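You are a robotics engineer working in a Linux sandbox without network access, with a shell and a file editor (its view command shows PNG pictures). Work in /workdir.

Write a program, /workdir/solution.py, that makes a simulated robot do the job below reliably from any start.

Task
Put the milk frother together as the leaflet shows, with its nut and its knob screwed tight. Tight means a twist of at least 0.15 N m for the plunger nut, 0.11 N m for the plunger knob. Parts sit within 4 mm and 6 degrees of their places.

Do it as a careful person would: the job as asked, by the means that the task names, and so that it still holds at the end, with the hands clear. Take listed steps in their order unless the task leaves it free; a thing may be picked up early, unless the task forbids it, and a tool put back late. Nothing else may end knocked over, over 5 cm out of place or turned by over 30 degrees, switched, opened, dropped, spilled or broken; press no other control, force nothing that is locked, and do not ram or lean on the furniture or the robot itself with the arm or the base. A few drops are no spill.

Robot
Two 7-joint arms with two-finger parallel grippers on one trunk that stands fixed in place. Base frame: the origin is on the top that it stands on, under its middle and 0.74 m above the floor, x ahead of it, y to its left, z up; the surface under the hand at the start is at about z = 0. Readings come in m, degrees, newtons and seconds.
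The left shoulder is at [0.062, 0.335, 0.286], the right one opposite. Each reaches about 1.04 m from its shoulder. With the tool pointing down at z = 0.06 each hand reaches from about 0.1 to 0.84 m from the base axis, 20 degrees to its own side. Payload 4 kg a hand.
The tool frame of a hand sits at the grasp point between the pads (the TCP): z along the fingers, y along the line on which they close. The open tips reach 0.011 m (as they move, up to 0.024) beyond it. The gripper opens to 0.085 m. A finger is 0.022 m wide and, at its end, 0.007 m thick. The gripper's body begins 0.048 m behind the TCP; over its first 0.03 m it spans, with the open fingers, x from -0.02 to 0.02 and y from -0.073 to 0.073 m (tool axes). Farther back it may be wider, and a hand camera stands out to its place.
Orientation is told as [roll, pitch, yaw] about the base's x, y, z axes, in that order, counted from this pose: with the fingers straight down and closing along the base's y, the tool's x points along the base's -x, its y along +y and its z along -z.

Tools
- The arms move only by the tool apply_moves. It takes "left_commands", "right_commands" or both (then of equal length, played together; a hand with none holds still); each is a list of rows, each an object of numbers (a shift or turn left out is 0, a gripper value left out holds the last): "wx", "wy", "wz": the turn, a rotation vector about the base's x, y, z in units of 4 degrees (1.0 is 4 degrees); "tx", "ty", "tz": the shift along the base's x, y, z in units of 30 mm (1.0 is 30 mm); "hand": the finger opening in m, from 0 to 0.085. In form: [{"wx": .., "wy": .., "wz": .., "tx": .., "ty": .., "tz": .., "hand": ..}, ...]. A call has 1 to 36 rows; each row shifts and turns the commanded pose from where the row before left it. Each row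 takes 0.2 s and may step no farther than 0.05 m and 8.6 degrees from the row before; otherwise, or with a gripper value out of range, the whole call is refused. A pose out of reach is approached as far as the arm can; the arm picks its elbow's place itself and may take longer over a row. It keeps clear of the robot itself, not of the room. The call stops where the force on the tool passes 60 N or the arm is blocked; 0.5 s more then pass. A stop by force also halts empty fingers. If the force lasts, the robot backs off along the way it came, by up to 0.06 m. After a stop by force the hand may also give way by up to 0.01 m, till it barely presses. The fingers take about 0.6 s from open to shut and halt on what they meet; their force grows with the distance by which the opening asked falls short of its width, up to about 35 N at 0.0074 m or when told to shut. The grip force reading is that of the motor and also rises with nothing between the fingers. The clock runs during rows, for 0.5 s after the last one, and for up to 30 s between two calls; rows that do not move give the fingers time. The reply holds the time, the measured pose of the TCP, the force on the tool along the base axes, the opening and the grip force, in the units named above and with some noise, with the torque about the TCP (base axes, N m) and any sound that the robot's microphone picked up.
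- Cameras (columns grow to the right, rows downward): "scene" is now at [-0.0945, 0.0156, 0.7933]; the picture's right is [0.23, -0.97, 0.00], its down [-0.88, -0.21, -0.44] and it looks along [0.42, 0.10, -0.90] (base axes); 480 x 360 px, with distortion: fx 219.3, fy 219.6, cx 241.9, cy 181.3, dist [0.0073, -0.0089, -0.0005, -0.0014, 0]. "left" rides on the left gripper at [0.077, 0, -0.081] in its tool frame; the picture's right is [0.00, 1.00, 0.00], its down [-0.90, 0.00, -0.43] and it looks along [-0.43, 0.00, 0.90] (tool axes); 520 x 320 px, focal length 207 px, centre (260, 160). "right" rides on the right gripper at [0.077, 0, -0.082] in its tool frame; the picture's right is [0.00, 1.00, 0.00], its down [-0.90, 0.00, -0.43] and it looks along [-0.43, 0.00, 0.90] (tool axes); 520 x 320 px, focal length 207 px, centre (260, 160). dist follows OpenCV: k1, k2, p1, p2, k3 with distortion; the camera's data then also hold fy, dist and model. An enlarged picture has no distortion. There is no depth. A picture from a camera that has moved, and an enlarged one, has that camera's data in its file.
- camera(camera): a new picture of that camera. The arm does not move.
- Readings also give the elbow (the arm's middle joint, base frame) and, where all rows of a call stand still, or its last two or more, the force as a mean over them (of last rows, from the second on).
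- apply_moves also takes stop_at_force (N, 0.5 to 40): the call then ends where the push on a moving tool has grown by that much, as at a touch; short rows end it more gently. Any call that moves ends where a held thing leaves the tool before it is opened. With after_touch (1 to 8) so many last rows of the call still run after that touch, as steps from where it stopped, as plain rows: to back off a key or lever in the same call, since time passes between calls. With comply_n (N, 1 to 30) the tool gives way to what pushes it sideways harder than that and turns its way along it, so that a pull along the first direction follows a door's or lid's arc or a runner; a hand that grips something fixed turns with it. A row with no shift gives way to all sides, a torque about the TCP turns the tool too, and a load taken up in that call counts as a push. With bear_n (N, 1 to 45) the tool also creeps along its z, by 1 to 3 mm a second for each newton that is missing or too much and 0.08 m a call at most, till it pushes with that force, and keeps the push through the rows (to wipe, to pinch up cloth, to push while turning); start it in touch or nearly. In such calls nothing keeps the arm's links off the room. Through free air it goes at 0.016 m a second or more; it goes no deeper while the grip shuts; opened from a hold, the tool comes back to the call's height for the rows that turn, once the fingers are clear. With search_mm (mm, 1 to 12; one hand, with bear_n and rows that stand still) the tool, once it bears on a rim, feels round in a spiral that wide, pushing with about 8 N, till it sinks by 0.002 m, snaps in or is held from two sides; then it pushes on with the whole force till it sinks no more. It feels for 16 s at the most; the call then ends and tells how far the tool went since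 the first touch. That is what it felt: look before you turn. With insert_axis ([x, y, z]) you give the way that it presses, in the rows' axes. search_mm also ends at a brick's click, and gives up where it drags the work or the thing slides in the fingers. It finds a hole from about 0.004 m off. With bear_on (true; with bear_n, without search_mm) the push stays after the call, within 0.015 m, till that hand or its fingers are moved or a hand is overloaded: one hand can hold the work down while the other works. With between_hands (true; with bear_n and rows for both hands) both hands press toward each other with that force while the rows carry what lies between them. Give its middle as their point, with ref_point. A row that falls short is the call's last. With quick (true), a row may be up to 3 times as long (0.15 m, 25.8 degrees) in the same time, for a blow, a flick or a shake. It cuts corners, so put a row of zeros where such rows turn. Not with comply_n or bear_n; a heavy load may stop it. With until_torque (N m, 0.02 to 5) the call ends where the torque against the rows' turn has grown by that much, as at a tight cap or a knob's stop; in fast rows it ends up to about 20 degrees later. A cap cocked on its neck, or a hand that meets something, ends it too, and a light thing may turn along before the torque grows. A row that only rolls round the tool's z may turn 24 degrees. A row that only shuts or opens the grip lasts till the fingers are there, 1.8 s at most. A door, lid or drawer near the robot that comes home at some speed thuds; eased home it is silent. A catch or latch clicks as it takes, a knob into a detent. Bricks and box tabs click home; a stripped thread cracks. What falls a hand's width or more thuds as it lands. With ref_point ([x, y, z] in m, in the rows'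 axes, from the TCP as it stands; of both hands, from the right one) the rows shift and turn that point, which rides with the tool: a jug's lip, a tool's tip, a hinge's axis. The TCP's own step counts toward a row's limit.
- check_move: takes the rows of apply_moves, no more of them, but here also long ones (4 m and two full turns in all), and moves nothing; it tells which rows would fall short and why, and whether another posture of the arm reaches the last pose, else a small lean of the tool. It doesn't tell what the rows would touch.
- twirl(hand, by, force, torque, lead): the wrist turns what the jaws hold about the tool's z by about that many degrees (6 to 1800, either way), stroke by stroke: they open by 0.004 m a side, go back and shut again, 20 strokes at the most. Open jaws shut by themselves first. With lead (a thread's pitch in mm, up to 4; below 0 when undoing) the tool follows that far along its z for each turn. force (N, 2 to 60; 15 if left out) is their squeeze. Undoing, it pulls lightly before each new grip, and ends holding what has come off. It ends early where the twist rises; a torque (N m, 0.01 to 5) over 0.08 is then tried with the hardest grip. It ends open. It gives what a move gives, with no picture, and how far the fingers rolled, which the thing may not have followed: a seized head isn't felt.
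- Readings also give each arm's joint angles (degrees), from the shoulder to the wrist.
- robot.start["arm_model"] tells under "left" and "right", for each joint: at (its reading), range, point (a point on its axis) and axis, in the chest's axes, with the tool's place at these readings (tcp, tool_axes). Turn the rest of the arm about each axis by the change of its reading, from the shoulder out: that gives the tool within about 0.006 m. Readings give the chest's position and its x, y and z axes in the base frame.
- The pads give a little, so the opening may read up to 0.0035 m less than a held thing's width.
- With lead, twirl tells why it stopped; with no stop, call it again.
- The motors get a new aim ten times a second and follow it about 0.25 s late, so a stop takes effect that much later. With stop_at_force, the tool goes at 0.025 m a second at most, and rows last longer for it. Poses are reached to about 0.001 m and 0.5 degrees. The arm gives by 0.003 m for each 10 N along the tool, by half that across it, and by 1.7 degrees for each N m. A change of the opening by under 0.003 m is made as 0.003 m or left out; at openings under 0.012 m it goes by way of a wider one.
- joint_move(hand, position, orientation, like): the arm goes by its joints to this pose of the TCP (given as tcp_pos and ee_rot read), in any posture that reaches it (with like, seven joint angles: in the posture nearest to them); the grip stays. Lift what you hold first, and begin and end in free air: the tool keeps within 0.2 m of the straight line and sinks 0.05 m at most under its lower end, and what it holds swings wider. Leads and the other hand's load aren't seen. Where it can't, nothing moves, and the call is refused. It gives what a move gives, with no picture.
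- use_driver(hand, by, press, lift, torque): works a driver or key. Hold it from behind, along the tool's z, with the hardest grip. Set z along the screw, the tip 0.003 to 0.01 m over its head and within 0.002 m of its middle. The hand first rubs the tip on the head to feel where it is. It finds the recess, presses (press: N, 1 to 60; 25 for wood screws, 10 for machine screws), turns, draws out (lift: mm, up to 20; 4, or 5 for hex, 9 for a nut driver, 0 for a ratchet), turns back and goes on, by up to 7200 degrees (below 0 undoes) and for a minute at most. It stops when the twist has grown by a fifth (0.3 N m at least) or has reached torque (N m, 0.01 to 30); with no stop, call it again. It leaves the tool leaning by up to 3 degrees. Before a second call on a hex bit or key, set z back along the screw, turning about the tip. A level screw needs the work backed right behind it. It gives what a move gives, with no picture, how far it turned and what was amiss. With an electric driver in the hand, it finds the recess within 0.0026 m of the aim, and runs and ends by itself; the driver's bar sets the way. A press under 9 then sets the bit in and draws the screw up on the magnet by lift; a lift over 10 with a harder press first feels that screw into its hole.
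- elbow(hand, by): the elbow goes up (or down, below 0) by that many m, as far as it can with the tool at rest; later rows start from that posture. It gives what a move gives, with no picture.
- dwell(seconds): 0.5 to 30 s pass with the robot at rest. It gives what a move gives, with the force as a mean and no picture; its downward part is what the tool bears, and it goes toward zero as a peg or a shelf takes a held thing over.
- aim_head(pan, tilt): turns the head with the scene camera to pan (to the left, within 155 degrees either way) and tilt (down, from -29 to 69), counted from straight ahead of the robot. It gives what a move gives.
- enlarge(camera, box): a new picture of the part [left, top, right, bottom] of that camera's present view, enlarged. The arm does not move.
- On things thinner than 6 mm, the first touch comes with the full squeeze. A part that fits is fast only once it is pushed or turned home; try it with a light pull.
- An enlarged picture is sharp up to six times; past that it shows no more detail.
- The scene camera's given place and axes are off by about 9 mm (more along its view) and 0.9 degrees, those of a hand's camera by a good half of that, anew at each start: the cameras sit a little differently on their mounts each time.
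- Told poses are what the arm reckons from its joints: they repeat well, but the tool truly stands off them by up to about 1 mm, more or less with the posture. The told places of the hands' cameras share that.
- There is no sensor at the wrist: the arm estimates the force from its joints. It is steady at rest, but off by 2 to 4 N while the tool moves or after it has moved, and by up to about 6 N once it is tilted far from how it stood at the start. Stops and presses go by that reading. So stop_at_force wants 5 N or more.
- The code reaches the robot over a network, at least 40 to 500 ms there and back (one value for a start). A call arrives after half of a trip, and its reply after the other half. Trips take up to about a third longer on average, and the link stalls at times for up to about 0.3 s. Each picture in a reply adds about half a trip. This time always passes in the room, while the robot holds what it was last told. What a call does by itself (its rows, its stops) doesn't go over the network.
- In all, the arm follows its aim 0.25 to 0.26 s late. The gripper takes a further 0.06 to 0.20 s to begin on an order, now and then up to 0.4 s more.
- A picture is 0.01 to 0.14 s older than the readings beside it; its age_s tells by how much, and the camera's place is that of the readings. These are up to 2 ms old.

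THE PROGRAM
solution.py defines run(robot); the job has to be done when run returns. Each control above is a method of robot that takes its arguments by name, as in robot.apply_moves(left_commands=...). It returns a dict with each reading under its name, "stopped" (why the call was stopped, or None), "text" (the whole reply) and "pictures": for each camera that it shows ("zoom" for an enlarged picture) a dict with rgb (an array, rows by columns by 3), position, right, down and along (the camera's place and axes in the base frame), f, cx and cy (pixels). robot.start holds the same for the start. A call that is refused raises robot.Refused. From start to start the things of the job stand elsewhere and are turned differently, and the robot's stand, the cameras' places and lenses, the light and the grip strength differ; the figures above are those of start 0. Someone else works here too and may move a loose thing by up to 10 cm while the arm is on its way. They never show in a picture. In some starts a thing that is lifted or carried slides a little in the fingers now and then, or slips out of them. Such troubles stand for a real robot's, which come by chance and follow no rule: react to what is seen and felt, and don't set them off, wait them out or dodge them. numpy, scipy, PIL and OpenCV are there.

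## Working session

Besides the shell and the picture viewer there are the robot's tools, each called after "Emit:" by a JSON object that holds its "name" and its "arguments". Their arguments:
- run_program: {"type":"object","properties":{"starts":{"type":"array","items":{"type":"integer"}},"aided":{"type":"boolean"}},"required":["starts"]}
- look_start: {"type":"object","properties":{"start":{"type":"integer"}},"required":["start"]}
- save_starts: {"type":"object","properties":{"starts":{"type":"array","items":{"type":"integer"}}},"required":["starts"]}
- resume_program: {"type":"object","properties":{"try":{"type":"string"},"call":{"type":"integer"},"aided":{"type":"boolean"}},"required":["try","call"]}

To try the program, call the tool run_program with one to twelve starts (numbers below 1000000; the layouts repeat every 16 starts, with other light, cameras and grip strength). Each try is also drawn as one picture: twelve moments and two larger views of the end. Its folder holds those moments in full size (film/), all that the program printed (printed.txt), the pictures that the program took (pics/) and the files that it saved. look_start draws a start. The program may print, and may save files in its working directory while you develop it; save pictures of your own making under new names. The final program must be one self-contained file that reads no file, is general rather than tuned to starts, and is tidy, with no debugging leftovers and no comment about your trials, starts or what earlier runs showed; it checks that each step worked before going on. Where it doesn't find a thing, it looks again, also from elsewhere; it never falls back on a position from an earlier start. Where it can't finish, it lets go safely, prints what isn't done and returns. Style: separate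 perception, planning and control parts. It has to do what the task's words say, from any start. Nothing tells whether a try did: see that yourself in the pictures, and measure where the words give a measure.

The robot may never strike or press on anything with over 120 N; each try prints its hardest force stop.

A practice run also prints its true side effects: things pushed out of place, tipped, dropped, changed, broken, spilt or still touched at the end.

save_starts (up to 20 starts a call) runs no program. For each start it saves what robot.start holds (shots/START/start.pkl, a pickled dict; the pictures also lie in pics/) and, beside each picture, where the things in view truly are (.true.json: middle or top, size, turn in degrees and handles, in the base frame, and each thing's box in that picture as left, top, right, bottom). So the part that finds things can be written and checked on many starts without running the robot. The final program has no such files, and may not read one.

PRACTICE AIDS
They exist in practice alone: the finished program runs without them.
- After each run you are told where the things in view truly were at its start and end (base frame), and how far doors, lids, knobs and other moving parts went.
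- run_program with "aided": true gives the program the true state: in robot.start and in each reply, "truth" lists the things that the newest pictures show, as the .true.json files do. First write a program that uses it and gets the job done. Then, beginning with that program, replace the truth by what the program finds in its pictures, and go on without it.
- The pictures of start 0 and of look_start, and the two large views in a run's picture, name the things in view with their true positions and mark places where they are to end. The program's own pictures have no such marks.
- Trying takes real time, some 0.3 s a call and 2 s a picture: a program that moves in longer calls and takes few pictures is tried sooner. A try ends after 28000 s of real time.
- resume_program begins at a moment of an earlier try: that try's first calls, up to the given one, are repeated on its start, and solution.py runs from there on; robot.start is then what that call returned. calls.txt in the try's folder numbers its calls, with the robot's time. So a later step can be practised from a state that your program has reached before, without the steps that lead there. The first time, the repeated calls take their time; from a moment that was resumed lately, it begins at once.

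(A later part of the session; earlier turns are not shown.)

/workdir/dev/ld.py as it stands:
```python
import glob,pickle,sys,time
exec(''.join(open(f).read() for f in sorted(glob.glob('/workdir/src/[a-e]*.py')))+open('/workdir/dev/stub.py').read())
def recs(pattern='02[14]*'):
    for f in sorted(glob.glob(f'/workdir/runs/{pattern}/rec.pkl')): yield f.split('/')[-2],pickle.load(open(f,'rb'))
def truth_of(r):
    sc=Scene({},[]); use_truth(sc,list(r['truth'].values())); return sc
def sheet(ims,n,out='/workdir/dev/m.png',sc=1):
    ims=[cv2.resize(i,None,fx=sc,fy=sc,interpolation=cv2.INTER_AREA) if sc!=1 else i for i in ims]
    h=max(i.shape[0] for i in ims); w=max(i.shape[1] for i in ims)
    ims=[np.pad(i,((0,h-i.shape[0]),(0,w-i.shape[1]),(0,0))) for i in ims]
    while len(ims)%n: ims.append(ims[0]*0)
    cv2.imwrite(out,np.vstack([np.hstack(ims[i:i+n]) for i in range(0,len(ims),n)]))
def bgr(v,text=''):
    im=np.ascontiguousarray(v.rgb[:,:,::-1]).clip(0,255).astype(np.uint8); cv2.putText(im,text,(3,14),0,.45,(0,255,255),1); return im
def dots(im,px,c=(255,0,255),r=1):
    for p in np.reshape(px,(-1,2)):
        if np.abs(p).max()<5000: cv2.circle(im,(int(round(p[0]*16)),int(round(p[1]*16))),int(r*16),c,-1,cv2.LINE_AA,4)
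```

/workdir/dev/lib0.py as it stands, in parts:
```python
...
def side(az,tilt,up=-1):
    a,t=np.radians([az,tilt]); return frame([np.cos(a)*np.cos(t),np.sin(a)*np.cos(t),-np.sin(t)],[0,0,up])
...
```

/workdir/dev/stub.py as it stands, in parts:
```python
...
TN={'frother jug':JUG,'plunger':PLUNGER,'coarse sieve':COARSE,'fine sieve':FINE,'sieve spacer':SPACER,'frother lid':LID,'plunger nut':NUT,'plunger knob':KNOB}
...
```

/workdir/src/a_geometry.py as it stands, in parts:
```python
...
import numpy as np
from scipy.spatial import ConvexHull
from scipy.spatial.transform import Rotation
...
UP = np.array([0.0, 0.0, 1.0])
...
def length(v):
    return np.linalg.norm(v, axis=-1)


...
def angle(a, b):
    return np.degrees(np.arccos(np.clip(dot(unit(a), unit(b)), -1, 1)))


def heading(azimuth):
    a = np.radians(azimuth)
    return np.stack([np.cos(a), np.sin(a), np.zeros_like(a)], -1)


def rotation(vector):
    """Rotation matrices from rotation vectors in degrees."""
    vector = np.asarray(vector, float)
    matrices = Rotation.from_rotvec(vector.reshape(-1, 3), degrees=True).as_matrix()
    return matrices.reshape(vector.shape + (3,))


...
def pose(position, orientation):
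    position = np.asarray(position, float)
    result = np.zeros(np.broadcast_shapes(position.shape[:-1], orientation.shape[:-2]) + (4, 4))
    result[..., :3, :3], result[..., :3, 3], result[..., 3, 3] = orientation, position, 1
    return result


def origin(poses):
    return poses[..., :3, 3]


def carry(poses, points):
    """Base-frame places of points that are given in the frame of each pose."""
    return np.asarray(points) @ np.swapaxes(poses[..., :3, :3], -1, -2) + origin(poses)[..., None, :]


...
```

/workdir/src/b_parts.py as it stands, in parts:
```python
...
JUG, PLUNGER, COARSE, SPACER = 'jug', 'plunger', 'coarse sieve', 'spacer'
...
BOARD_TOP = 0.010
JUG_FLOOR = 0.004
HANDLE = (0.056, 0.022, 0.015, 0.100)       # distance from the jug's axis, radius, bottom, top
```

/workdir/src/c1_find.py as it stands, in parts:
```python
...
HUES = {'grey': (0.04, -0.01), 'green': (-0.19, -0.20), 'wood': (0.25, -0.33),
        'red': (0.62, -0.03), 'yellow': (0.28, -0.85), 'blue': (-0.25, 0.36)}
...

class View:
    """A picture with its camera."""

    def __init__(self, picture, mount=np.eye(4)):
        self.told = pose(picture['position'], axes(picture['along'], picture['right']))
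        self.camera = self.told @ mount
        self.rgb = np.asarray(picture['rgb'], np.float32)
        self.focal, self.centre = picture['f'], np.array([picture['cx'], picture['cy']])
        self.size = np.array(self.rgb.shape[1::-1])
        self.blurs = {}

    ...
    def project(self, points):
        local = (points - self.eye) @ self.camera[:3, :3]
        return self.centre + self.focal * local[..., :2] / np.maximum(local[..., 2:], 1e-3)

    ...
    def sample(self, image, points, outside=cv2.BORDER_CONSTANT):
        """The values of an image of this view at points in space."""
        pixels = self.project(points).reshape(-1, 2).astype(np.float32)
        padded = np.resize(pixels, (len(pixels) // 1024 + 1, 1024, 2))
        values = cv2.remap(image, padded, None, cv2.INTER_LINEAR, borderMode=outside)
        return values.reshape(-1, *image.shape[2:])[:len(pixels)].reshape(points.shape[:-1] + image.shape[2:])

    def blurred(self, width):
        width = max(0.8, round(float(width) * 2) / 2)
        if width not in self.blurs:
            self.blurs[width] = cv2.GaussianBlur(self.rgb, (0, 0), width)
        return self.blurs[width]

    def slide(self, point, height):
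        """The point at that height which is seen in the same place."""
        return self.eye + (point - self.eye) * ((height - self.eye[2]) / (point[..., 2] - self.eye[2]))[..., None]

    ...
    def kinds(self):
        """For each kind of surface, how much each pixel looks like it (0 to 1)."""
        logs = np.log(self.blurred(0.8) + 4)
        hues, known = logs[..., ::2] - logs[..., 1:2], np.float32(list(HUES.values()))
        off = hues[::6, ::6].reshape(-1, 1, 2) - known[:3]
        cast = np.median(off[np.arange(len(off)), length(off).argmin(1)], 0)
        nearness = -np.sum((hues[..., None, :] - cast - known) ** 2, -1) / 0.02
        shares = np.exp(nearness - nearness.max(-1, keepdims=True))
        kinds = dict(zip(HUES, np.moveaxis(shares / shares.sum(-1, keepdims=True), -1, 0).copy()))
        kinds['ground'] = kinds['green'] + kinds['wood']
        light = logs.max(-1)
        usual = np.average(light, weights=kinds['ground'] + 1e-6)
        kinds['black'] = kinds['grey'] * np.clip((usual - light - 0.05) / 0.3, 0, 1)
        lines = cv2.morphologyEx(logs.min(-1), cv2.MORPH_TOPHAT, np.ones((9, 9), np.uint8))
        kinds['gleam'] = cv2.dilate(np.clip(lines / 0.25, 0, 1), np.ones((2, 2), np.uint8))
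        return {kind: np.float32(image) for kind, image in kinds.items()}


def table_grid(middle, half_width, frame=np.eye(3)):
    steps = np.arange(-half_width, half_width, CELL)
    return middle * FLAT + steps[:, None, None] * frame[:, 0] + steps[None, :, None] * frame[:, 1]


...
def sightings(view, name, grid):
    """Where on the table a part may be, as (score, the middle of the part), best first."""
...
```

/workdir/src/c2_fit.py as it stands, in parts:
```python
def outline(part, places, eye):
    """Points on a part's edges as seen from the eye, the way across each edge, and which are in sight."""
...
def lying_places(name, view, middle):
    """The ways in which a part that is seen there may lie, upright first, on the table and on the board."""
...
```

View /workdir/dev/m.png

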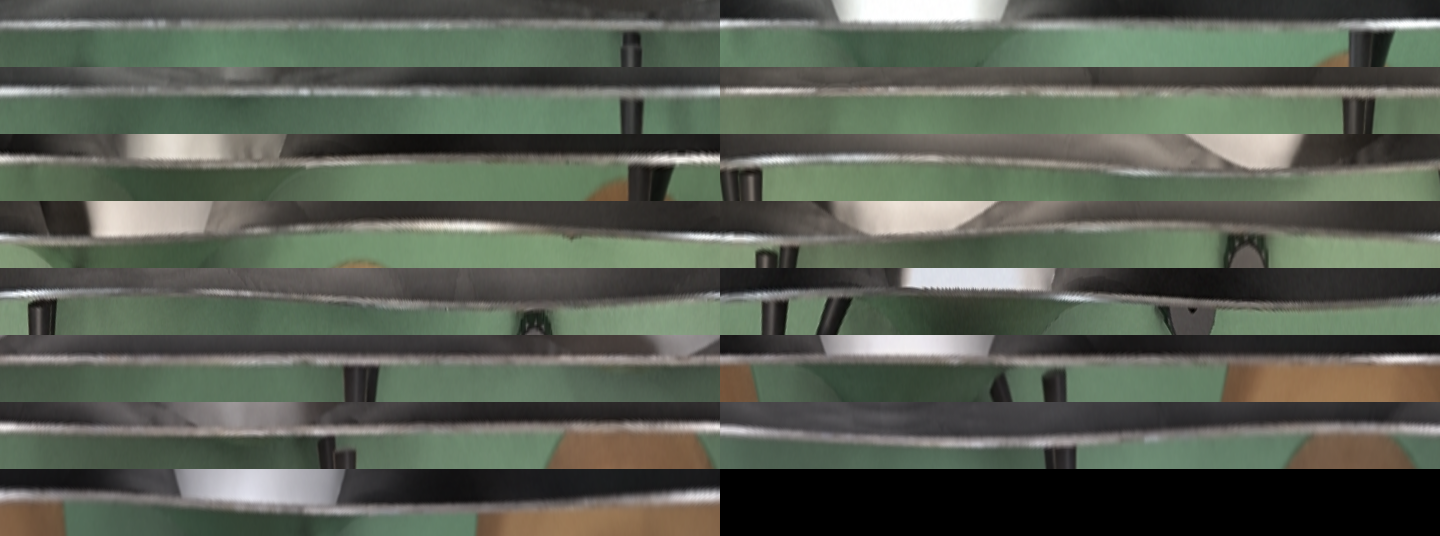

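```bash
cd /workdir; cat > /tmp/c1.py <<'E'
exec(open('/workdir/dev/ld.py').read())
from scipy.optimize import least_squares
RIM=.115
def rim_sights(view, middle):
    radii = np.arange(0.032, 0.045, 0.00015)
    points = middle + radii[:, None] * heading(np.arange(0, 360, 3))[:, None]
    light = view.sample(np.log(view.blurred(0.8).min(-1) + 4), points)
    light = cv2.GaussianBlur(light,(0,0),sigmaX=2,sigmaY=.01)
    ridge = light[:, 8:-8] - np.maximum(light[:, :-16], light[:, 16:])
    crest = points[np.arange(len(points)), ridge.argmax(1) + 8][ridge.max(1) > 0.05]
    return (crest - view.eye) @ view.camera[:3, :3]
for name,rec in recs():
  for side in('left','right'):
    cal=[r for r in rec if r['tag']=='cal' and r['cam']==side]
    if not cal: continue
    views=[View(r['picture']) for r in cal]; tp=origin(truth_of(cal[0]).things[JUG]); S=[]
    for v in views:
        s,p=sightings(v,JUG,table_grid(tp,.09))[0]; S.append(rim_sights(v,v.slide(p,RIM)))
    for free in (0,1,2):
      def misses(x):
        mount=pose(x[:3],rotation(x[3:6])); out=[]
        for v,r in zip(views,S):
            cam=v.told@mount; d=(r*[1+x[10],1+x[10],1])@cam[:3,:3].T
            hit=origin(cam)+d*(RIM+x[9]-cam[2,3])/d[:,2:]
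            out.append(length(hit[:,:2]-x[6:8])-.0384-x[8])
        return np.r_[np.concatenate(out)/.0002,x[:3]/.005,x[3:6]/.6,x[8]/(1e-2 if free else 1e-7),x[9]/(1e-2 if free else 1e-7),x[10]/(1 if free>1 else 1e-6)]
      f=least_squares(misses,np.r_[np.zeros(6),tp[:2],0,0,0],loss='soft_l1',x_scale=np.r_[[.001]*3,[.3]*3,[.001]*4,.01])
      f=least_squares(misses,f.x,loss='cauchy',x_scale=np.r_[[.001]*3,[.3]*3,[.001]*4,.01])
      x=f.x; print(name[4:],side[0],len(f.fun),'med %.2f'%(np.median(np.abs(f.fun))*.2),'t',(x[:3]*1e3).round(1),'r',x[3:6].round(2),'jug',((x[6:8]-tp[:2])*1e3).round(2),'dr dz',(x[8:10]*1e3).round(2),'f',x[10].round(4))
E
python /tmp/c1.py
```

```text
start16 l 498 med 0.10 t [-0.   6.5 -3.7] r [ 0.51 -0.45 -0.17] jug [ 0.   -1.35] dr dz [ 0. -0.] f 0.0
start16 l 498 med 0.09 t [-0.1  1.8  5.9] r [ 0.47 -0.42 -0.2 ] jug [ 0.01 -1.34] dr dz [ -0.01 -10.56] f 0.0
start16 l 498 med 0.09 t [-0.   3.9  2.2] r [ 0.39 -0.45 -0.19] jug [-0.   -1.35] dr dz [ 0.05 -5.31] f 0.0073
start16 r 480 med 0.15 t [-0.  -0.9 -3.2] r [0.78 0.3  0.05] jug [-1.05 -0.46] dr dz [ 0. -0.] f -0.0
start16 r 480 med 0.12 t [  1.5 -17.8  33. ] r [ 0.9  -0.05 -0.12] jug [-1.04 -0.33] dr dz [  0.2  -40.71] f 0.0
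start16 r 480 med 0.11 t [  1.5 -18.7  35.3] r [ 0.8  -0.05 -0.11] jug [-1.05 -0.33] dr dz [  0.22 -41.94] f 0.0075
start17 l 598 med 0.07 t [0.5 2.  0.3] r [0.2  0.32 0.26] jug [-0.1   0.31] dr dz [-0.  0.] f -0.0
start17 l 598 med 0.08 t [0.5 1.3 1.9] r [0.19 0.31 0.26] jug [-0.09  0.29] dr dz [-0.06 -1.56] f -0.0
start17 l 598 med 0.07 t [0.5 0.7 2.9] r [0.27 0.3  0.26] jug [-0.09  0.3 ] dr dz [-0.08 -3.53] f -0.0052
start17 r 554 med 0.10 t [ 0.4 -2.   2.8] r [ 0.65 -0.09 -0.27] jug [ 0.13 -1.43] dr dz [ 0. -0.] f 0.0
start17 r 554 med 0.09 t [ 0.7 -7.8 15. ] r [ 0.67 -0.16 -0.29] jug [ 0.16 -1.39] dr dz [  0.13 -13.93] f 0.0
start17 r 554 med 0.09 t [ 0.7 -8.8 17.8] r [ 0.55 -0.16 -0.28] jug [ 0.17 -1.4 ] dr dz [  0.16 -15.51] f 0.0088
start25 l 419 med 0.12 t [9.2 2.3 0.6] r [-0.05 -0.23  0.22] jug [ 0.46 -0.35] dr dz [0. 0.] f -0.0
start25 l 419 med 0.11 t [ 9.3  2.9 -0.5] r [-0.05 -0.24  0.23] jug [ 0.46 -0.35] dr dz [0.05 1.07] f -0.0
start25 l 419 med 0.11 t [ 9.3  2.9 -0.6] r [-0.03 -0.24  0.23] jug [ 0.46 -0.35] dr dz [0.04 0.94] f -0.0015
start25 r 434 med 0.11 t [-2.4 -2.2  0.1] r [ 0.38 -0.08 -0.15] jug [-0.58  0.54] dr dz [ 0. -0.] f -0.0
start25 r 434 med 0.10 t [-2.5 -3.3  2.2] r [ 0.37 -0.07 -0.15] jug [-0.56  0.55] dr dz [ 0.09 -2.75] f -0.0
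start25 r 434 med 0.10 t [-2.5 -3.3  2.2] r [ 0.37 -0.07 -0.15] jug [-0.56  0.55] dr dz [ 0.09 -2.8 ] f -0.0004
start29 l 552 med 0.11 t [-1.5  4.8  2.4] r [ 0.02 -0.09 -0.21] jug [ 1.   -0.56] dr dz [-0. -0.] f 0.0
start29 l 552 med 0.11 t [-1.5  3.7  4.7] r [ 0.02 -0.09 -0.2 ] jug [ 1.   -0.56] dr dz [-0.  -2.6] f 0.0
start29 l 552 med 0.11 t [-1.5  3.9  4.6] r [-0.04 -0.09 -0.19] jug [ 0.98 -0.56] dr dz [ 0.02 -1.81] f 0.0041
start29 r 452 med 0.13 t [-0.4  0.4  4.4] r [0.14 0.17 0.1 ] jug [ 0.55 -0.61] dr dz [ 0. -0.] f -0.0
start29 r 452 med 0.10 t [-0.1 -0.3  5.6] r [0.13 0.13 0.02] jug [ 0.59 -0.59] dr dz [ 0.2  -2.13] f 0.0
start29 r 452 med 0.10 t [-0.1 -0.3  5.6] r [0.12 0.13 0.02] jug [ 0.59 -0.59] dr dz [ 0.2  -2.03] f 0.0006
start21 l 581 med 0.09 t [0.1 2.4 4.9] r [ 0.14 -1.05  0.04] jug [-0.49 -1.03] dr dz [0. 0.] f -0.0
start21 l 581 med 0.09 t [ -0.1  10.4 -12. ] r [ 0.12 -0.98  0.03] jug [-0.46 -1.  ] dr dz [-0.01 18.83] f -0.0
start21 l 581 med 0.09 t [ -0.2  12.8 -17.1] r [ 0.17 -0.96  0.03] jug [-0.44 -0.99] dr dz [-0.03 23.97] f -0.0031
start21 r 574 med 0.11 t [-4.5 -1.9  0.7] r [ 0.11  0.52 -0.37] jug [-1.18  0.86] dr dz [-0. -0.] f 0.0
start21 r 574 med 0.08 t [ -3.2 -32.   66.6] r [ 0.4   0.25 -0.53] jug [-1.1   0.85] dr dz [ -0.16 -71.94] f -0.0
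start21 r 574 med 0.08 t [ -3.2 -32.9  68.5] r [ 0.45  0.24 -0.53] jug [-1.1   0.85] dr dz [ -0.17 -74.45] f -0.0024
start22 l 578 med 0.10 t [-1.2 -4.   4.3] r [ 0.43  0.18 -0.12] jug [ 0.78 -0.99] dr dz [ 0. -0.] f -0.0
start22 l 578 med 0.08 t [ -0.9 -14.1  25. ] r [ 0.4   0.15 -0.24] jug [ 0.8  -1.07] dr dz [  0.05 -23.16] f -0.0
start22 l 578 med 0.08 t [ -0.9 -14.1  24.9] r [ 0.41  0.15 -0.24] jug [ 0.8  -1.07] dr dz [  0.05 -23.15] f -0.0003
start22 r 544 med 0.09 t [-1.3  5.1 -7.9] r [-0.13  0.2  -0.51] jug [-0.52  0.5 ] dr dz [0. 0.] f 0.0
start22 r 544 med 0.08 t [ -1.3  14.9 -29.7] r [-0.25  0.17 -0.43] jug [-0.59  0.46] dr dz [ 0.11 23.59] f 0.0
start22 r 544 med 0.08 t [ -1.3  14.5 -28.5] r [-0.34  0.16 -0.42] jug [-0.58  0.45] dr dz [ 0.13 23.27] f 0.0061
start23 l 409 med 0.10 t [-0.3 -4.1 -0.1] r [ 0.34  0.13 -0.36] jug [-0.23  0.33] dr dz [0. 0.] f 0.0
start23 l 409 med 0.10 t [-0.1 -2.  -4.4] r [ 0.35  0.1  -0.37] jug [-0.24  0.27] dr dz [0.09 4.56] f 0.0
start23 l 409 med 0.10 t [-0.1 -2.  -3.7] r [ 0.29  0.09 -0.38] jug [-0.24  0.24] dr dz [0.1  4.99] f 0.0069
start23 r 280 med 0.12 t [8.2 0.2 1.4] r [ 0.24  0.64 -0.32] jug [0.28 0.1 ] dr dz [0. 0.] f -0.0
start23 r 280 med 0.13 t [ 8.2  2.1 -2.4] r [ 0.24  0.65 -0.33] jug [0.28 0.09] dr dz [0.05 4.13] f 0.0
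start23 r 280 med 0.13 t [ 8.1  2.3 -2.9] r [ 0.22  0.66 -0.34] jug [0.28 0.09] dr dz [0.06 4.85] f 0.0012
start24 l 545 med 0.10 t [-0.   1.7 -3.8] r [-0.28  0.69 -0.03] jug [-0.21  0.1 ] dr dz [ 0. -0.] f -0.0
start24 l 545 med 0.09 t [-0.1  0.3 -0.8] r [-0.28  0.7  -0.02] jug [-0.2  0.1] dr dz [ 0.01 -3.34] f -0.0
start24 l 545 med 0.09 t [-0.1  0.3 -1. ] r [-0.27  0.7  -0.02] jug [-0.2  0.1] dr dz [ 0.01 -3.31] f -0.0007
start24 r 471 med 0.10 t [-1.7 -1.5 11.6] r [ 0.22  0.5  -0.08] jug [-0.69 -0.35] dr dz [-0. -0.] f 0.0
start24 r 471 med 0.10 t [-1.5 -6.8 22.9] r [ 0.27  0.47 -0.12] jug [-0.68 -0.32] dr dz [  0.   -12.52] f 0.0
start24 r 471 med 0.10 t [-1.4 -9.5 28.9] r [ 0.21  0.44 -0.13] jug [-0.68 -0.3 ] dr dz [  0.03 -18.48] f 0.0044
start26 l 485 med 0.12 t [-1.4 -5.3 -5.7] r [-0.24  0.58 -0.06] jug [ 0.09 -0.58] dr dz [ 0. -0.] f -0.0
start26 l 485 med 0.10 t [-1.4 -5.6 -5.1] r [-0.23  0.58 -0.1 ] jug [ 0.09 -0.6 ] dr dz [ 0.15 -1.19] f 0.0
start26 l 485 med 0.10 t [-1.4 -5.6 -5.2] r [-0.24  0.58 -0.1 ] jug [ 0.09 -0.6 ] dr dz [ 0.15 -1.04] f 0.0003
start26 r 525 med 0.13 t [ 3.3 -4.8  5.2] r [0.26 0.24 0.3 ] jug [-0.57 -0.28] dr dz [0. 0.] f -0.0
start26 r 525 med 0.10 t [ 3.   0.9 -7.5] r [0.19 0.29 0.35] jug [-0.6 -0.3] dr dz [ 0.24 13.2 ] f 0.0
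start26 r 525 med 0.08 t [ 3.   1.5 -8.5] r [0.09 0.3  0.37] jug [-0.6  -0.31] dr dz [ 0.25 15.41] f 0.0065
start27 l 593 med 0.11 t [  1.3   0.8 -12.8] r [ 0.1   0.38 -0.03] jug [ 0.32 -0.12] dr dz [ 0. -0.] f 0.0
start27 l 593 med 0.10 t [  1.6 -13.   15.3] r [ 0.    0.33 -0.11] jug [ 0.42 -0.1 ] dr dz [ -0.05 -30.8 ] f -0.0
start27 l 593 med 0.09 t [  1.7 -14.6  18.4] r [ 0.05  0.32 -0.12] jug [ 0.44 -0.09] dr dz [ -0.07 -34.96] f -0.0042
start27 r 572 med 0.08 t [-2.7  3.2  3. ] r [-0.12 -0.29  0.18] jug [1.14 1.24] dr dz [0. 0.] f -0.0
start27 r 572 med 0.06 t [-2.7  4.9 -0.7] r [-0.12 -0.29  0.17] jug [1.16 1.25] dr dz [0.15 3.63] f 0.0
start27 r 572 med 0.06 t [-2.6  4.2  0.9] r [-0.18 -0.29  0.17] jug [1.17 1.25] dr dz [0.17 2.44] f 0.0039
start28 l 463 med 0.10 t [3.9 2.7 0.8] r [-0.73 -0.18 -0.34] jug [ 0.48 -0.58] dr dz [0. 0.] f -0.0
start28 l 463 med 0.10 t [  3.4  14.  -22.3] r [-0.66 -0.08 -0.23] jug [ 0.39 -0.59] dr dz [ 0.14 25.04] f 0.0
start28 l 463 med 0.10 t [  3.4  14.5 -23.3] r [-0.72 -0.07 -0.23] jug [ 0.38 -0.58] dr dz [ 0.16 26.55] f 0.0031
start28 r 478 med 0.11 t [-2.2  0.2 11.6] r [ 0.12 -0.31  0.48] jug [-0.64  0.22] dr dz [-0. -0.] f 0.0
start28 r 478 med 0.11 t [-2.3 -5.4 23.6] r [ 0.16 -0.29  0.49] jug [-0.65  0.25] dr dz [ -0.01 -13.23] f 0.0
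start28 r 478 med 0.10 t [-2.3 -6.7 26.7] r [ 0.   -0.29  0.48] jug [-0.66  0.26] dr dz [  0.02 -15.15] f 0.0095
start29 l 551 med 0.12 t [-1.5  4.9  2.5] r [ 0.05 -0.09 -0.22] jug [ 0.98 -0.54] dr dz [-0. -0.] f 0.0
start29 l 551 med 0.11 t [-1.5  3.3  5.5] r [ 0.01 -0.09 -0.24] jug [ 0.99 -0.54] dr dz [-0.05 -3.16] f 0.0
start29 l 551 med 0.12 t [-1.5  3.4  5.3] r [ 0.   -0.09 -0.23] jug [ 0.99 -0.54] dr dz [-0.04 -2.81] f 0.0011
start29 r 459 med 0.15 t [0.1 0.5 4.2] r [ 0.17  0.09 -0.04] jug [ 0.59 -0.42] dr dz [ 0. -0.] f -0.0
start29 r 459 med 0.11 t [  0.3 -27.7  66.8] r [ 0.58  0.1  -0.19] jug [ 0.66 -0.18] dr dz [  0.2 -69.6] f 0.0
start29 r 459 med 0.11 t [  0.3 -28.2  67.9] r [ 0.53  0.09 -0.2 ] jug [ 0.66 -0.18] dr dz [  0.21 -70.43] f 0.0027
```

```bash
cd /workdir; sed -i 's/^from scipy.spatial import ConvexHull/from scipy.optimize import least_squares\nfrom scipy.spatial import ConvexHull/' src/a_geometry.py
cat > src/c3_jug.py <<'E'
def rim_points(view, middle):
    """Points on the bright line of the jug's rim, whose middle is seen near that place."""
    points = middle + np.arange(0.032, 0.045, 0.00015)[:, None] * heading(np.arange(0, 360, 3))[:, None]
    light = cv2.GaussianBlur(view.sample(np.log(view.blurred(0.8).min(-1) + 4), points), (13, 1), 2)
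    ridge = light[:, 8:-8] - np.maximum(light[:, :-16], light[:, 16:])
    return points[np.arange(len(points)), ridge.argmax(1) + 8][ridge.max(1) > 0.05]


def fit_rim(views, middles, mount_play):
    """The camera's mount, the middle of the rim, and the share of the rim that each view bears out."""
    height = middles[0][2]
    sights = [(rim_points(view, middle) - view.eye) @ view.camera[:3, :3] for view, middle in zip(views, middles)]

    def misses(values):
        for view, sight in zip(views, sights):
            camera = view.camera @ pose(values[:3] / 1000, rotation(values[3:6]))
            rays = sight @ camera[:3, :3].T
            hits = origin(camera) + rays * (height - camera[2, 3]) / rays[:, 2:]
            yield (length(hits[:, :2] - values[6:] / 1000) - RIM_RADIUS) / 0.0002

    values = np.r_[np.zeros(6), 1000 * np.mean(middles, 0)[:2]]
    for loss in ('soft_l1', 'cauchy'):
        values = least_squares(lambda v: np.concatenate([*misses(v), v[:6] / mount_play]), values, loss=loss).x
    shares = [np.sum(np.abs(miss) < 2) / 120 for miss in misses(values)]
    return pose(values[:3] / 1000, rotation(values[3:6])), np.r_[values[6:] / 1000, height], min(shares)


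def handle_bearing(view, foot):
    """The direction in which the black handle stands out from a jug with its foot at that place."""
    bearings = np.arange(0, 360, 3)
    points = foot + 0.092 * UP + np.arange(0.046, 0.072, 0.002)[:, None] * heading(bearings)[:, None]
    black = view.sample(view.kinds['black'], points).mean(1)
    return bearings[np.argmax(2 * black - np.roll(black, 6) - np.roll(black, -6))]


E
cat >> src/b_parts.py <<'E'
E
python - <<'E'
import re
p='/workdir/src/b_parts.py'; s=open(p).read()
s=s.replace("JUG_FLOOR = 0.004\n","JUG_FLOOR = 0.004\nRIM_RADIUS = 0.03847\n"); open(p,'w').write(s)
E
cat >> dev/ld.py <<'E'
def mounts(name,rec):
    import os
    f=f'/tmp/mount_{name}.pkl'
    if os.path.exists(f): return pickle.load(open(f,'rb'))
    M={}
    for side in('left','right'):
        cal=[r for r in rec if r['tag']=='cal' and r['cam']==side]
        if len(cal)<5: continue
        views=[View(r['picture']) for r in cal]; jug=truth_of(cal[0]).things[JUG]; tp=origin(jug)
        mid=[v.slide(sightings(v,JUG,table_grid(tp,.09))[0][1],.115) for v in views]
        m,c,sh=fit_rim(views,mid,np.repeat([5,.6],3)); M[side]=m
        views=[View(r['picture'],m) for r in cal]
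        print(name,side,(origin(m)*1e3).round(1),((c-tp)*1e3).round(1),round(sh,2),[int((handle_bearing(v,c-.105*UP)-np.degrees(np.arctan2(jug[1,0],jug[0,0]))+180)%360-180) for v in views])
    pickle.dump(M,open(f,'wb')); return M
E
cat > /tmp/c2.py <<'E'
exec(open('/workdir/dev/ld.py').read())
for name,rec in recs(): t=time.time(); mounts(name,rec); print(time.time()-t)
E
rm -f /tmp/mount_*; python /tmp/c2.py
```

```text
021_start16 left [-0.1  6.7 -3.9] [  0.   -1.4 104.5] 0.51 [-3, -3, 0, 3, 0]
021_start16 right [ 0.1 -0.9 -3.5] [ -1.   -0.5 104.5] 0.57 [0, 0, -3, 0, 0]
2.0589334964752197
021_start17 left [0.5 2.2 0.1] [ -0.1   0.3 104.5] 0.86 [0, 0, 0, -3, 3]
021_start17 right [ 0.4 -1.9  2.6] [  0.2  -1.4 104.5] 0.75 [0, 0, 0, 3, 0]
2.0616369247436523
021_start25 left [9.3 2.4 0.4] [  0.5  -0.3 104.5] 0.55 [1, -2, 1, 1, -2]
021_start25 right [-2.4 -2.2 -0.2] [ -0.6   0.6 104.5] 0.44 [1, 1, -2, 1, -2]
1.6852564811706543
021_start29 left [-1.6  5.1  2.2] [  1.   -0.6 104.5] 0.55 [0, -75, 0, 0, 0]
021_start29 right [-0.3  0.5  4.2] [  0.6  -0.6 104.5] 0.43 [3, 0, -3, 0, 0]
1.9203927516937256
0.00020051002502441406
0.0001499652862548828
0.00019621849060058594
024_start21 left [0.2 2.6 4.7] [ -0.5  -1.1 104.5] 0.74 [-57, -3, 0, 3, 0]
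024_start21 right [-4.4 -1.8  0.5] [ -1.2   0.9 104.5] 0.78 [0, 0, 0, 0, 0]
2.0939013957977295
024_start22 left [-1.3 -4.   4.1] [  0.8  -1.  104.5] 0.81 [-1, -1, -1, -4, -1]
024_start22 right [-1.3  5.2 -8.2] [ -0.5   0.5 104.5] 0.72 [-1, -1, -1, 2, -1]
2.096958875656128
024_start23 left [-0.2 -4.  -0.3] [ -0.2   0.3 104.5] 0.38 [-2, -2, 1, -2, 1]
024_start23 right [8.2 0.3 1.2] [  0.3   0.1 104.5] 0.2 [1, 1, 1, 1, -2]
2.0902175903320312
024_start24 left [ 0.   1.8 -4. ] [ -0.2   0.1 104.5] 0.72 [0, 0, 0, 3, 3]
024_start24 right [-1.7 -1.4 11.4] [ -0.7  -0.3 104.5] 0.51 [0, 0, 0, 0, 0]
2.065747022628784
024_start26 left [-1.4 -5.2 -6. ] [  0.1  -0.6 104.5] 0.55 [2, 2, -1, -1, -1]
024_start26 right [ 3.3 -4.7  4.9] [ -0.6  -0.3 104.5] 0.78 [-1, -1, 2, -4, 2]
2.0767107009887695
024_start27 left [  1.4   1.  -13. ] [  0.3  -0.1 104.5] 0.79 [1, 1, 1, -2, 1]
024_start27 right [-2.6  3.3  2.8] [  1.2   1.2 104.5] 0.82 [1, 4, 1, 1, 1]
1.8409109115600586
024_start28 left [3.9 2.9 0.6] [  0.5  -0.6 104.5] 0.49 [147, -3, 3, 3, 0]
024_start28 right [-2.2  0.3 11.4] [ -0.6   0.2 104.5] 0.54 [0, 0, -3, 0, -3]
2.0251107215881348
024_start29 left [-1.6  5.1  2.3] [  1.   -0.5 104.5] 0.49 [0, -72, 0, 0, 0]
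024_start29 right [0.2 0.6 4. ] [  0.6  -0.4 104.5] 0.37 [3, 0, -3, 3, 0]
1.9269485473632812
0.00015544891357421875
```

```bash
cd /workdir; python - <<'E'
p='/workdir/src/c3_jug.py'; s=open(p).read()
s=s.replace("""    light = cv2.GaussianBlur(view.sample(np.log(view.blurred(0.8).min(-1) + 4), points), (13, 1), 2)
""","""    colours = cv2.GaussianBlur(view.sample(view.blurred(0.8), points), (13, 1), 2)
    light = 2 * np.log(colours.min(-1) + 4) - np.log(colours.max(-1) + 4)
""")
s=s.replace('''def handle_bearing(view, foot):''','''def handle_bearing(views, foot):''').replace("    black = view.sample(view.kinds['black'], points).mean(1)\n","    black = sum(view.sample(view.kinds['black'], points).mean(1) for view in views)\n")
open(p,'w').write(s)
p='/workdir/src/c1_find.py'; s=open(p).read()
s=s.replace("""        self.rgb = np.asarray(picture['rgb'], np.float32)
""","""        self.rgb = white_balanced(np.asarray(picture['rgb'], np.float32))
""")
s=s.replace("""class View:
""",'''def hues(rgb):
    logs = np.log(rgb + 4)
    return logs[..., ::2] - logs[..., 1:2]


def white_balanced(rgb):
    """The picture without its colour cast; most of any picture is grey, green or wood."""
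    off = hues(cv2.blur(rgb, (5, 5))[::6, ::6]).reshape(-1, 1, 2) - np.float32(list(HUES.values())[:3])
    red, blue = np.median(off[np.arange(len(off)), length(off).argmin(1)], 0)
    return rgb * np.exp(np.float32([-red, 0, -blue]))


class View:
''')
s=s.replace("""        hues, known = logs[..., ::2] - logs[..., 1:2], np.float32(list(HUES.values()))
        off = hues[::6, ::6].reshape(-1, 1, 2) - known[:3]
        cast = np.median(off[np.arange(len(off)), length(off).argmin(1)], 0)
        nearness = -np.sum((hues[..., None, :] - cast - known) ** 2, -1) / 0.02
""","""        nearness = -np.sum((hues(self.blurred(0.8))[..., None, :] - np.float32(list(HUES.values()))) ** 2, -1) / 0.02
""")
open(p,'w').write(s)
p='/workdir/dev/ld.py'; s=open(p).read()
s=s.replace("[int((handle_bearing(v,c-.105*UP)-np.degrees(np.arctan2(jug[1,0],jug[0,0]))+180)%360-180) for v in views]","[int((handle_bearing(v,c-.105*UP)-np.degrees(np.arctan2(jug[1,0],jug[0,0]))+180)%360-180) for v in [views]]")
open(p,'w').write(s)
E
rm -f /tmp/mount_*; python /tmp/c2.py | grep start
cat > /tmp/t3.py <<'E'
exec(open('/workdir/dev/ld.py').read())
def show(v,part,place,text,hidden=None):
    im=bgr(v,text); P,N,s=outline(part,place[None],v.eye); 
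    if hidden: s=s&~hidden(P)
    dots(im,v.project(P[s]),r=.8); return im
ims=[]; only=sys.argv[1:]
for name,rec in recs():
    M=mounts(name,rec)
    for i,r in enumerate(rec):
        if (r['tag'].startswith('close') or r['tag']=='wheel') and r['cam'] in M:
            n=r['tag'][6:] if r['tag']!='wheel' else PLUNGER; part=PARTS[n]; v=View(r['picture'],M[r['cam']]); sc=truth_of(r); tp=origin(sc.things[n])+part.middle*UP
            if only and not any(o in n for o in only): continue
            t=time.time()
            c=sightings(v,n,table_grid(tp,.06))[0][1]
            G=lying_places(n,v,c); pl,score=fit([v],part,G,(.003,.003,.002),12); k=score.argmax()
            print(name,'%-12s'%n,'fit %.2f up %.2f'%(score[k],score[:2].max()),'tilt %.1f'%angle(pl[k,:3,2],UP),'true',[t_['tilt'] for t_ in r['truth'].values() if TN.get(t_['name'])==n],((carry(pl[k],[part.height/2*UP])[0]-origin(sc.things[n])-part.height/2*UP)*1e3).round(1),'%.1fs'%(time.time()-t))
            im=show(v,part,pl[k],'')[20:300,110:410].copy(); cv2.putText(im,name[-2:]+' %.2f'%score[k],(3,14),0,.45,(0,255,255),1); ims.append(im)
sheet(ims,6,sc=1)
E
python /tmp/t3.py | sort -k2,3 -s
```

```text
021_start16 left [ 0.   6.8 -4.2] [  0.   -1.4 104.5] 0.62 [0]
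021_start16 right [ 0.1 -0.6 -3.5] [ -1.   -0.5 104.5] 0.69 [0]
021_start17 left [0.6 2.1 0.1] [ -0.1   0.3 104.5] 0.87 [0]
021_start17 right [ 0.4 -1.8  2.6] [  0.2  -1.5 104.5] 0.74 [0]
021_start25 left [9.5 2.2 0.3] [  0.5  -0.4 104.5] 0.67 [1]
021_start25 right [-2.4 -2.  -0.3] [ -0.5   0.6 104.5] 0.62 [1]
021_start29 left [-1.5  5.4  2. ] [  1.   -0.6 104.5] 0.72 [0]
021_start29 right [-0.4  0.5  4. ] [  0.6  -0.6 104.5] 0.61 [0]
024_start21 left [0.1 2.5 4.7] [ -0.5  -1.1 104.5] 0.74 [3]
024_start21 right [-4.3 -1.6  0.5] [ -1.2   0.9 104.5] 0.77 [0]
024_start22 left [-1.3 -3.8  3.9] [  0.8  -1.  104.5] 0.77 [-1]
024_start22 right [-1.3  5.2 -8.3] [ -0.5   0.5 104.5] 0.77 [-1]
024_start23 left [ 0.  -4.1 -0.3] [ -0.1   0.2 104.5] 0.5 [1]
024_start23 right [8.2 0.4 1.5] [  0.4  -0.  104.5] 0.34 [1]
024_start24 left [ 0.1  1.9 -4.2] [ -0.2   0.1 104.5] 0.7 [0]
024_start24 right [-1.7 -1.4 11.1] [ -0.7  -0.4 104.5] 0.44 [0]
024_start26 left [-1.8 -5.3 -6.1] [  0.   -0.6 104.5] 0.57 [-1]
024_start26 right [ 3.5 -4.5  4.6] [ -0.6  -0.2 104.5] 0.78 [-1]
024_start27 left [  1.4   0.9 -12.9] [  0.3  -0.1 104.5] 0.85 [1]
024_start27 right [-2.6  3.4  2.7] [  1.2   1.2 104.5] 0.82 [1]
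024_start28 left [3.9 3.1 0.4] [  0.5  -0.6 104.5] 0.57 [3]
024_start28 right [-2.2  0.4 11.2] [ -0.6   0.2 104.5] 0.63 [0]
024_start29 left [-1.6  5.4  2.1] [  1.   -0.6 104.5] 0.62 [0]
024_start29 right [-0.   0.7  3.6] [  0.6  -0.4 104.5] 0.5 [0]
021_start16 coarse sieve fit 0.67 up 0.66 tilt 0.7 true [0] [ 1.  -1.4 -2.9] 0.3s
021_start17 coarse sieve fit 0.64 up 0.64 tilt 0.1 true [0] [ 1.1 -0.9 -2.4] 0.2s
021_start25 coarse sieve fit 0.63 up 0.63 tilt 1.0 true [0] [ 0.7 -0.8 -1.6] 0.2s
021_start29 coarse sieve fit 0.65 up 0.64 tilt 0.8 true [0] [ 1.5  0.1 -2.1] 0.3s
024_start26 coarse sieve fit 0.66 up 0.65 tilt 0.5 true [0] [ 0.  -0.5 -2.3] 0.2s
024_start29 coarse sieve fit 0.66 up 0.65 tilt 1.1 true [0] [ 1.4  0.4 -2.4] 0.3s
021_start16 fine sieve   fit 0.63 up 0.62 tilt 0.2 true [0] [ 1.3 -0.3 -2.9] 0.2s
021_start17 fine sieve   fit 0.60 up 0.60 tilt 0.8 true [0] [ 0.5 -0.1 -1.7] 0.3s
021_start25 fine sieve   fit 0.68 up 0.65 tilt 11.7 true [12] [ 0.1  0.1 -0.9] 0.3s
024_start26 fine sieve   fit 0.63 up 0.62 tilt 0.4 true [0] [-0.7 -1.2 -2.3] 0.2s
024_start29 fine sieve   fit 0.62 up 0.61 tilt 0.9 true [0] [ 0.4 -0.  -2.6] 0.2s
021_start16 knob         fit 0.49 up 0.47 tilt 71.2 true [0] [1.8 0.4 3.1] 0.9s
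021_start17 knob         fit 0.48 up 0.46 tilt 74.9 true [0] [ 2.6 -0.5  2.4] 0.8s
021_start25 knob         fit 0.47 up 0.43 tilt 72.0 true [0] [-4.1 -0.6  3.4] 0.9s
024_start26 knob         fit 0.52 up 0.40 tilt 68.6 true [0] [1.1 1.7 3. ] 0.9s
024_start29 knob         fit 0.48 up 0.37 tilt 65.9 true [136] [0.5 1.7 3.2] 0.9s
021_start16 lid          fit 0.50 up 0.50 tilt 0.4 true [0] [-0.6 -0.2 -1.3] 0.2s
021_start17 lid          fit 0.56 up 0.27 tilt 18.2 true [18] [ 3.2 -1.8  8.2] 0.3s
021_start25 lid          fit 0.55 up 0.55 tilt 0.4 true [0] [-0.8  0.5 -0.9] 0.2s
024_start26 lid          fit 0.40 up 0.20 tilt 15.1 true [14] [ 5.1  2.6 10.7] 0.2s
024_start29 lid          fit 0.52 up 0.52 tilt 0.2 true [0] [ 0.7 -0.1 -0.7] 0.2s
021_start16 nut          fit 0.44 up 0.30 tilt 39.2 true [36] [ 0.8  0.1 -1.2] 0.3s
021_start17 nut          fit 0.60 up 0.60 tilt 1.0 true [0] [ 0.4  0.3 -0.2] 0.5s
021_start25 nut          fit 0.32 up 0.31 tilt 64.9 true [90] [0.8 2.2 1.1] 0.4s
024_start26 nut          fit 0.52 up 0.52 tilt 1.0 true [0] [-0.1 -0.7 -0.2] 0.3s
024_start29 nut          fit 0.58 up 0.58 tilt 1.2 true [0] [ 0.5  0.  -0.4] 0.4s
021_start16 plunger      fit 0.68 up 0.68 tilt 2.0 true [0] [ 1.4 -3.6 -2. ] 0.1s
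021_start17 plunger      fit 0.69 up 0.69 tilt 1.6 true [0] [ 2.3 -0.4 -1.9] 0.1s
021_start25 plunger      fit 0.61 up 0.61 tilt 2.2 true [0] [-1.7  1.1 -1.1] 0.1s
021_start29 plunger      fit 0.69 up 0.69 tilt 1.1 true [0] [ 2.6  0.7 -1.9] 0.1s
024_start21 plunger      fit 0.72 up 0.72 tilt 1.2 true [0] [-0.7 -3.  -1.5] 0.1s
024_start22 plunger      fit 0.67 up 0.67 tilt 1.5 true [0] [ 2.4  1.4 -1.9] 0.1s
024_start23 plunger      fit 0.65 up 0.65 tilt 2.1 true [0] [ 2.8  0.7 -1.1] 0.1s
024_start24 plunger      fit 0.70 up 0.70 tilt 1.7 true [0] [ 2.1  0.5 -1.5] 0.1s
024_start26 plunger      fit 0.69 up 0.69 tilt 1.2 true [0] [ 1.7 -2.4 -1.9] 0.1s
024_start27 plunger      fit 0.67 up 0.67 tilt 2.4 true [0] [ 0.7 -3.2 -0.9] 0.1s
024_start28 plunger      fit 0.67 up 0.67 tilt 1.8 true [0] [ 2.3  1.  -1.7] 0.1s
024_start29 plunger      fit 0.70 up 0.70 tilt 0.9 true [0] [ 2.   0.6 -1.7] 0.1s
021_start16 spacer       fit 0.54 up 0.29 tilt 91.5 true [90] [ 0.2 -0.5  0.5] 0.3s
021_start17 spacer       fit 0.66 up 0.66 tilt 1.3 true [0] [ 0.5 -0.4 -0.8] 0.3s
021_start25 spacer       fit 0.61 up 0.61 tilt 1.5 true [0] [-0.4  0.5 -0.6] 0.3s
024_start26 spacer       fit 0.45 up 0.28 tilt 34.7 true [0] [ 0.6 -2.7  3.7] 0.4s
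024_start29 spacer       fit 0.59 up 0.59 tilt 0.4 true [0] [ 2.1  1.6 -1.1] 0.4s
```

```bash
cd /workdir; cat > /tmp/t4.py <<'E'
exec(open('/workdir/dev/ld.py').read())
ims=[]; only=sys.argv[1].split(','); starts=sys.argv[2].split(',')
for name,rec in recs():
    if name[2:3]+name[-2:] not in starts: continue
    for i,r in enumerate(rec):
        if any(o in r['tag'] for o in only):
            ims.append(cv2.resize(bgr(View(r['picture']),name+r['tag'])[:,70:450],None,fx=1.6,fy=1.6,interpolation=cv2.INTER_CUBIC))
sheet(ims,3)
E
python /tmp/t4.py "close coarse,held coarse,close fine,close lid,held lid" 116,125
```

```text
(no output)
```

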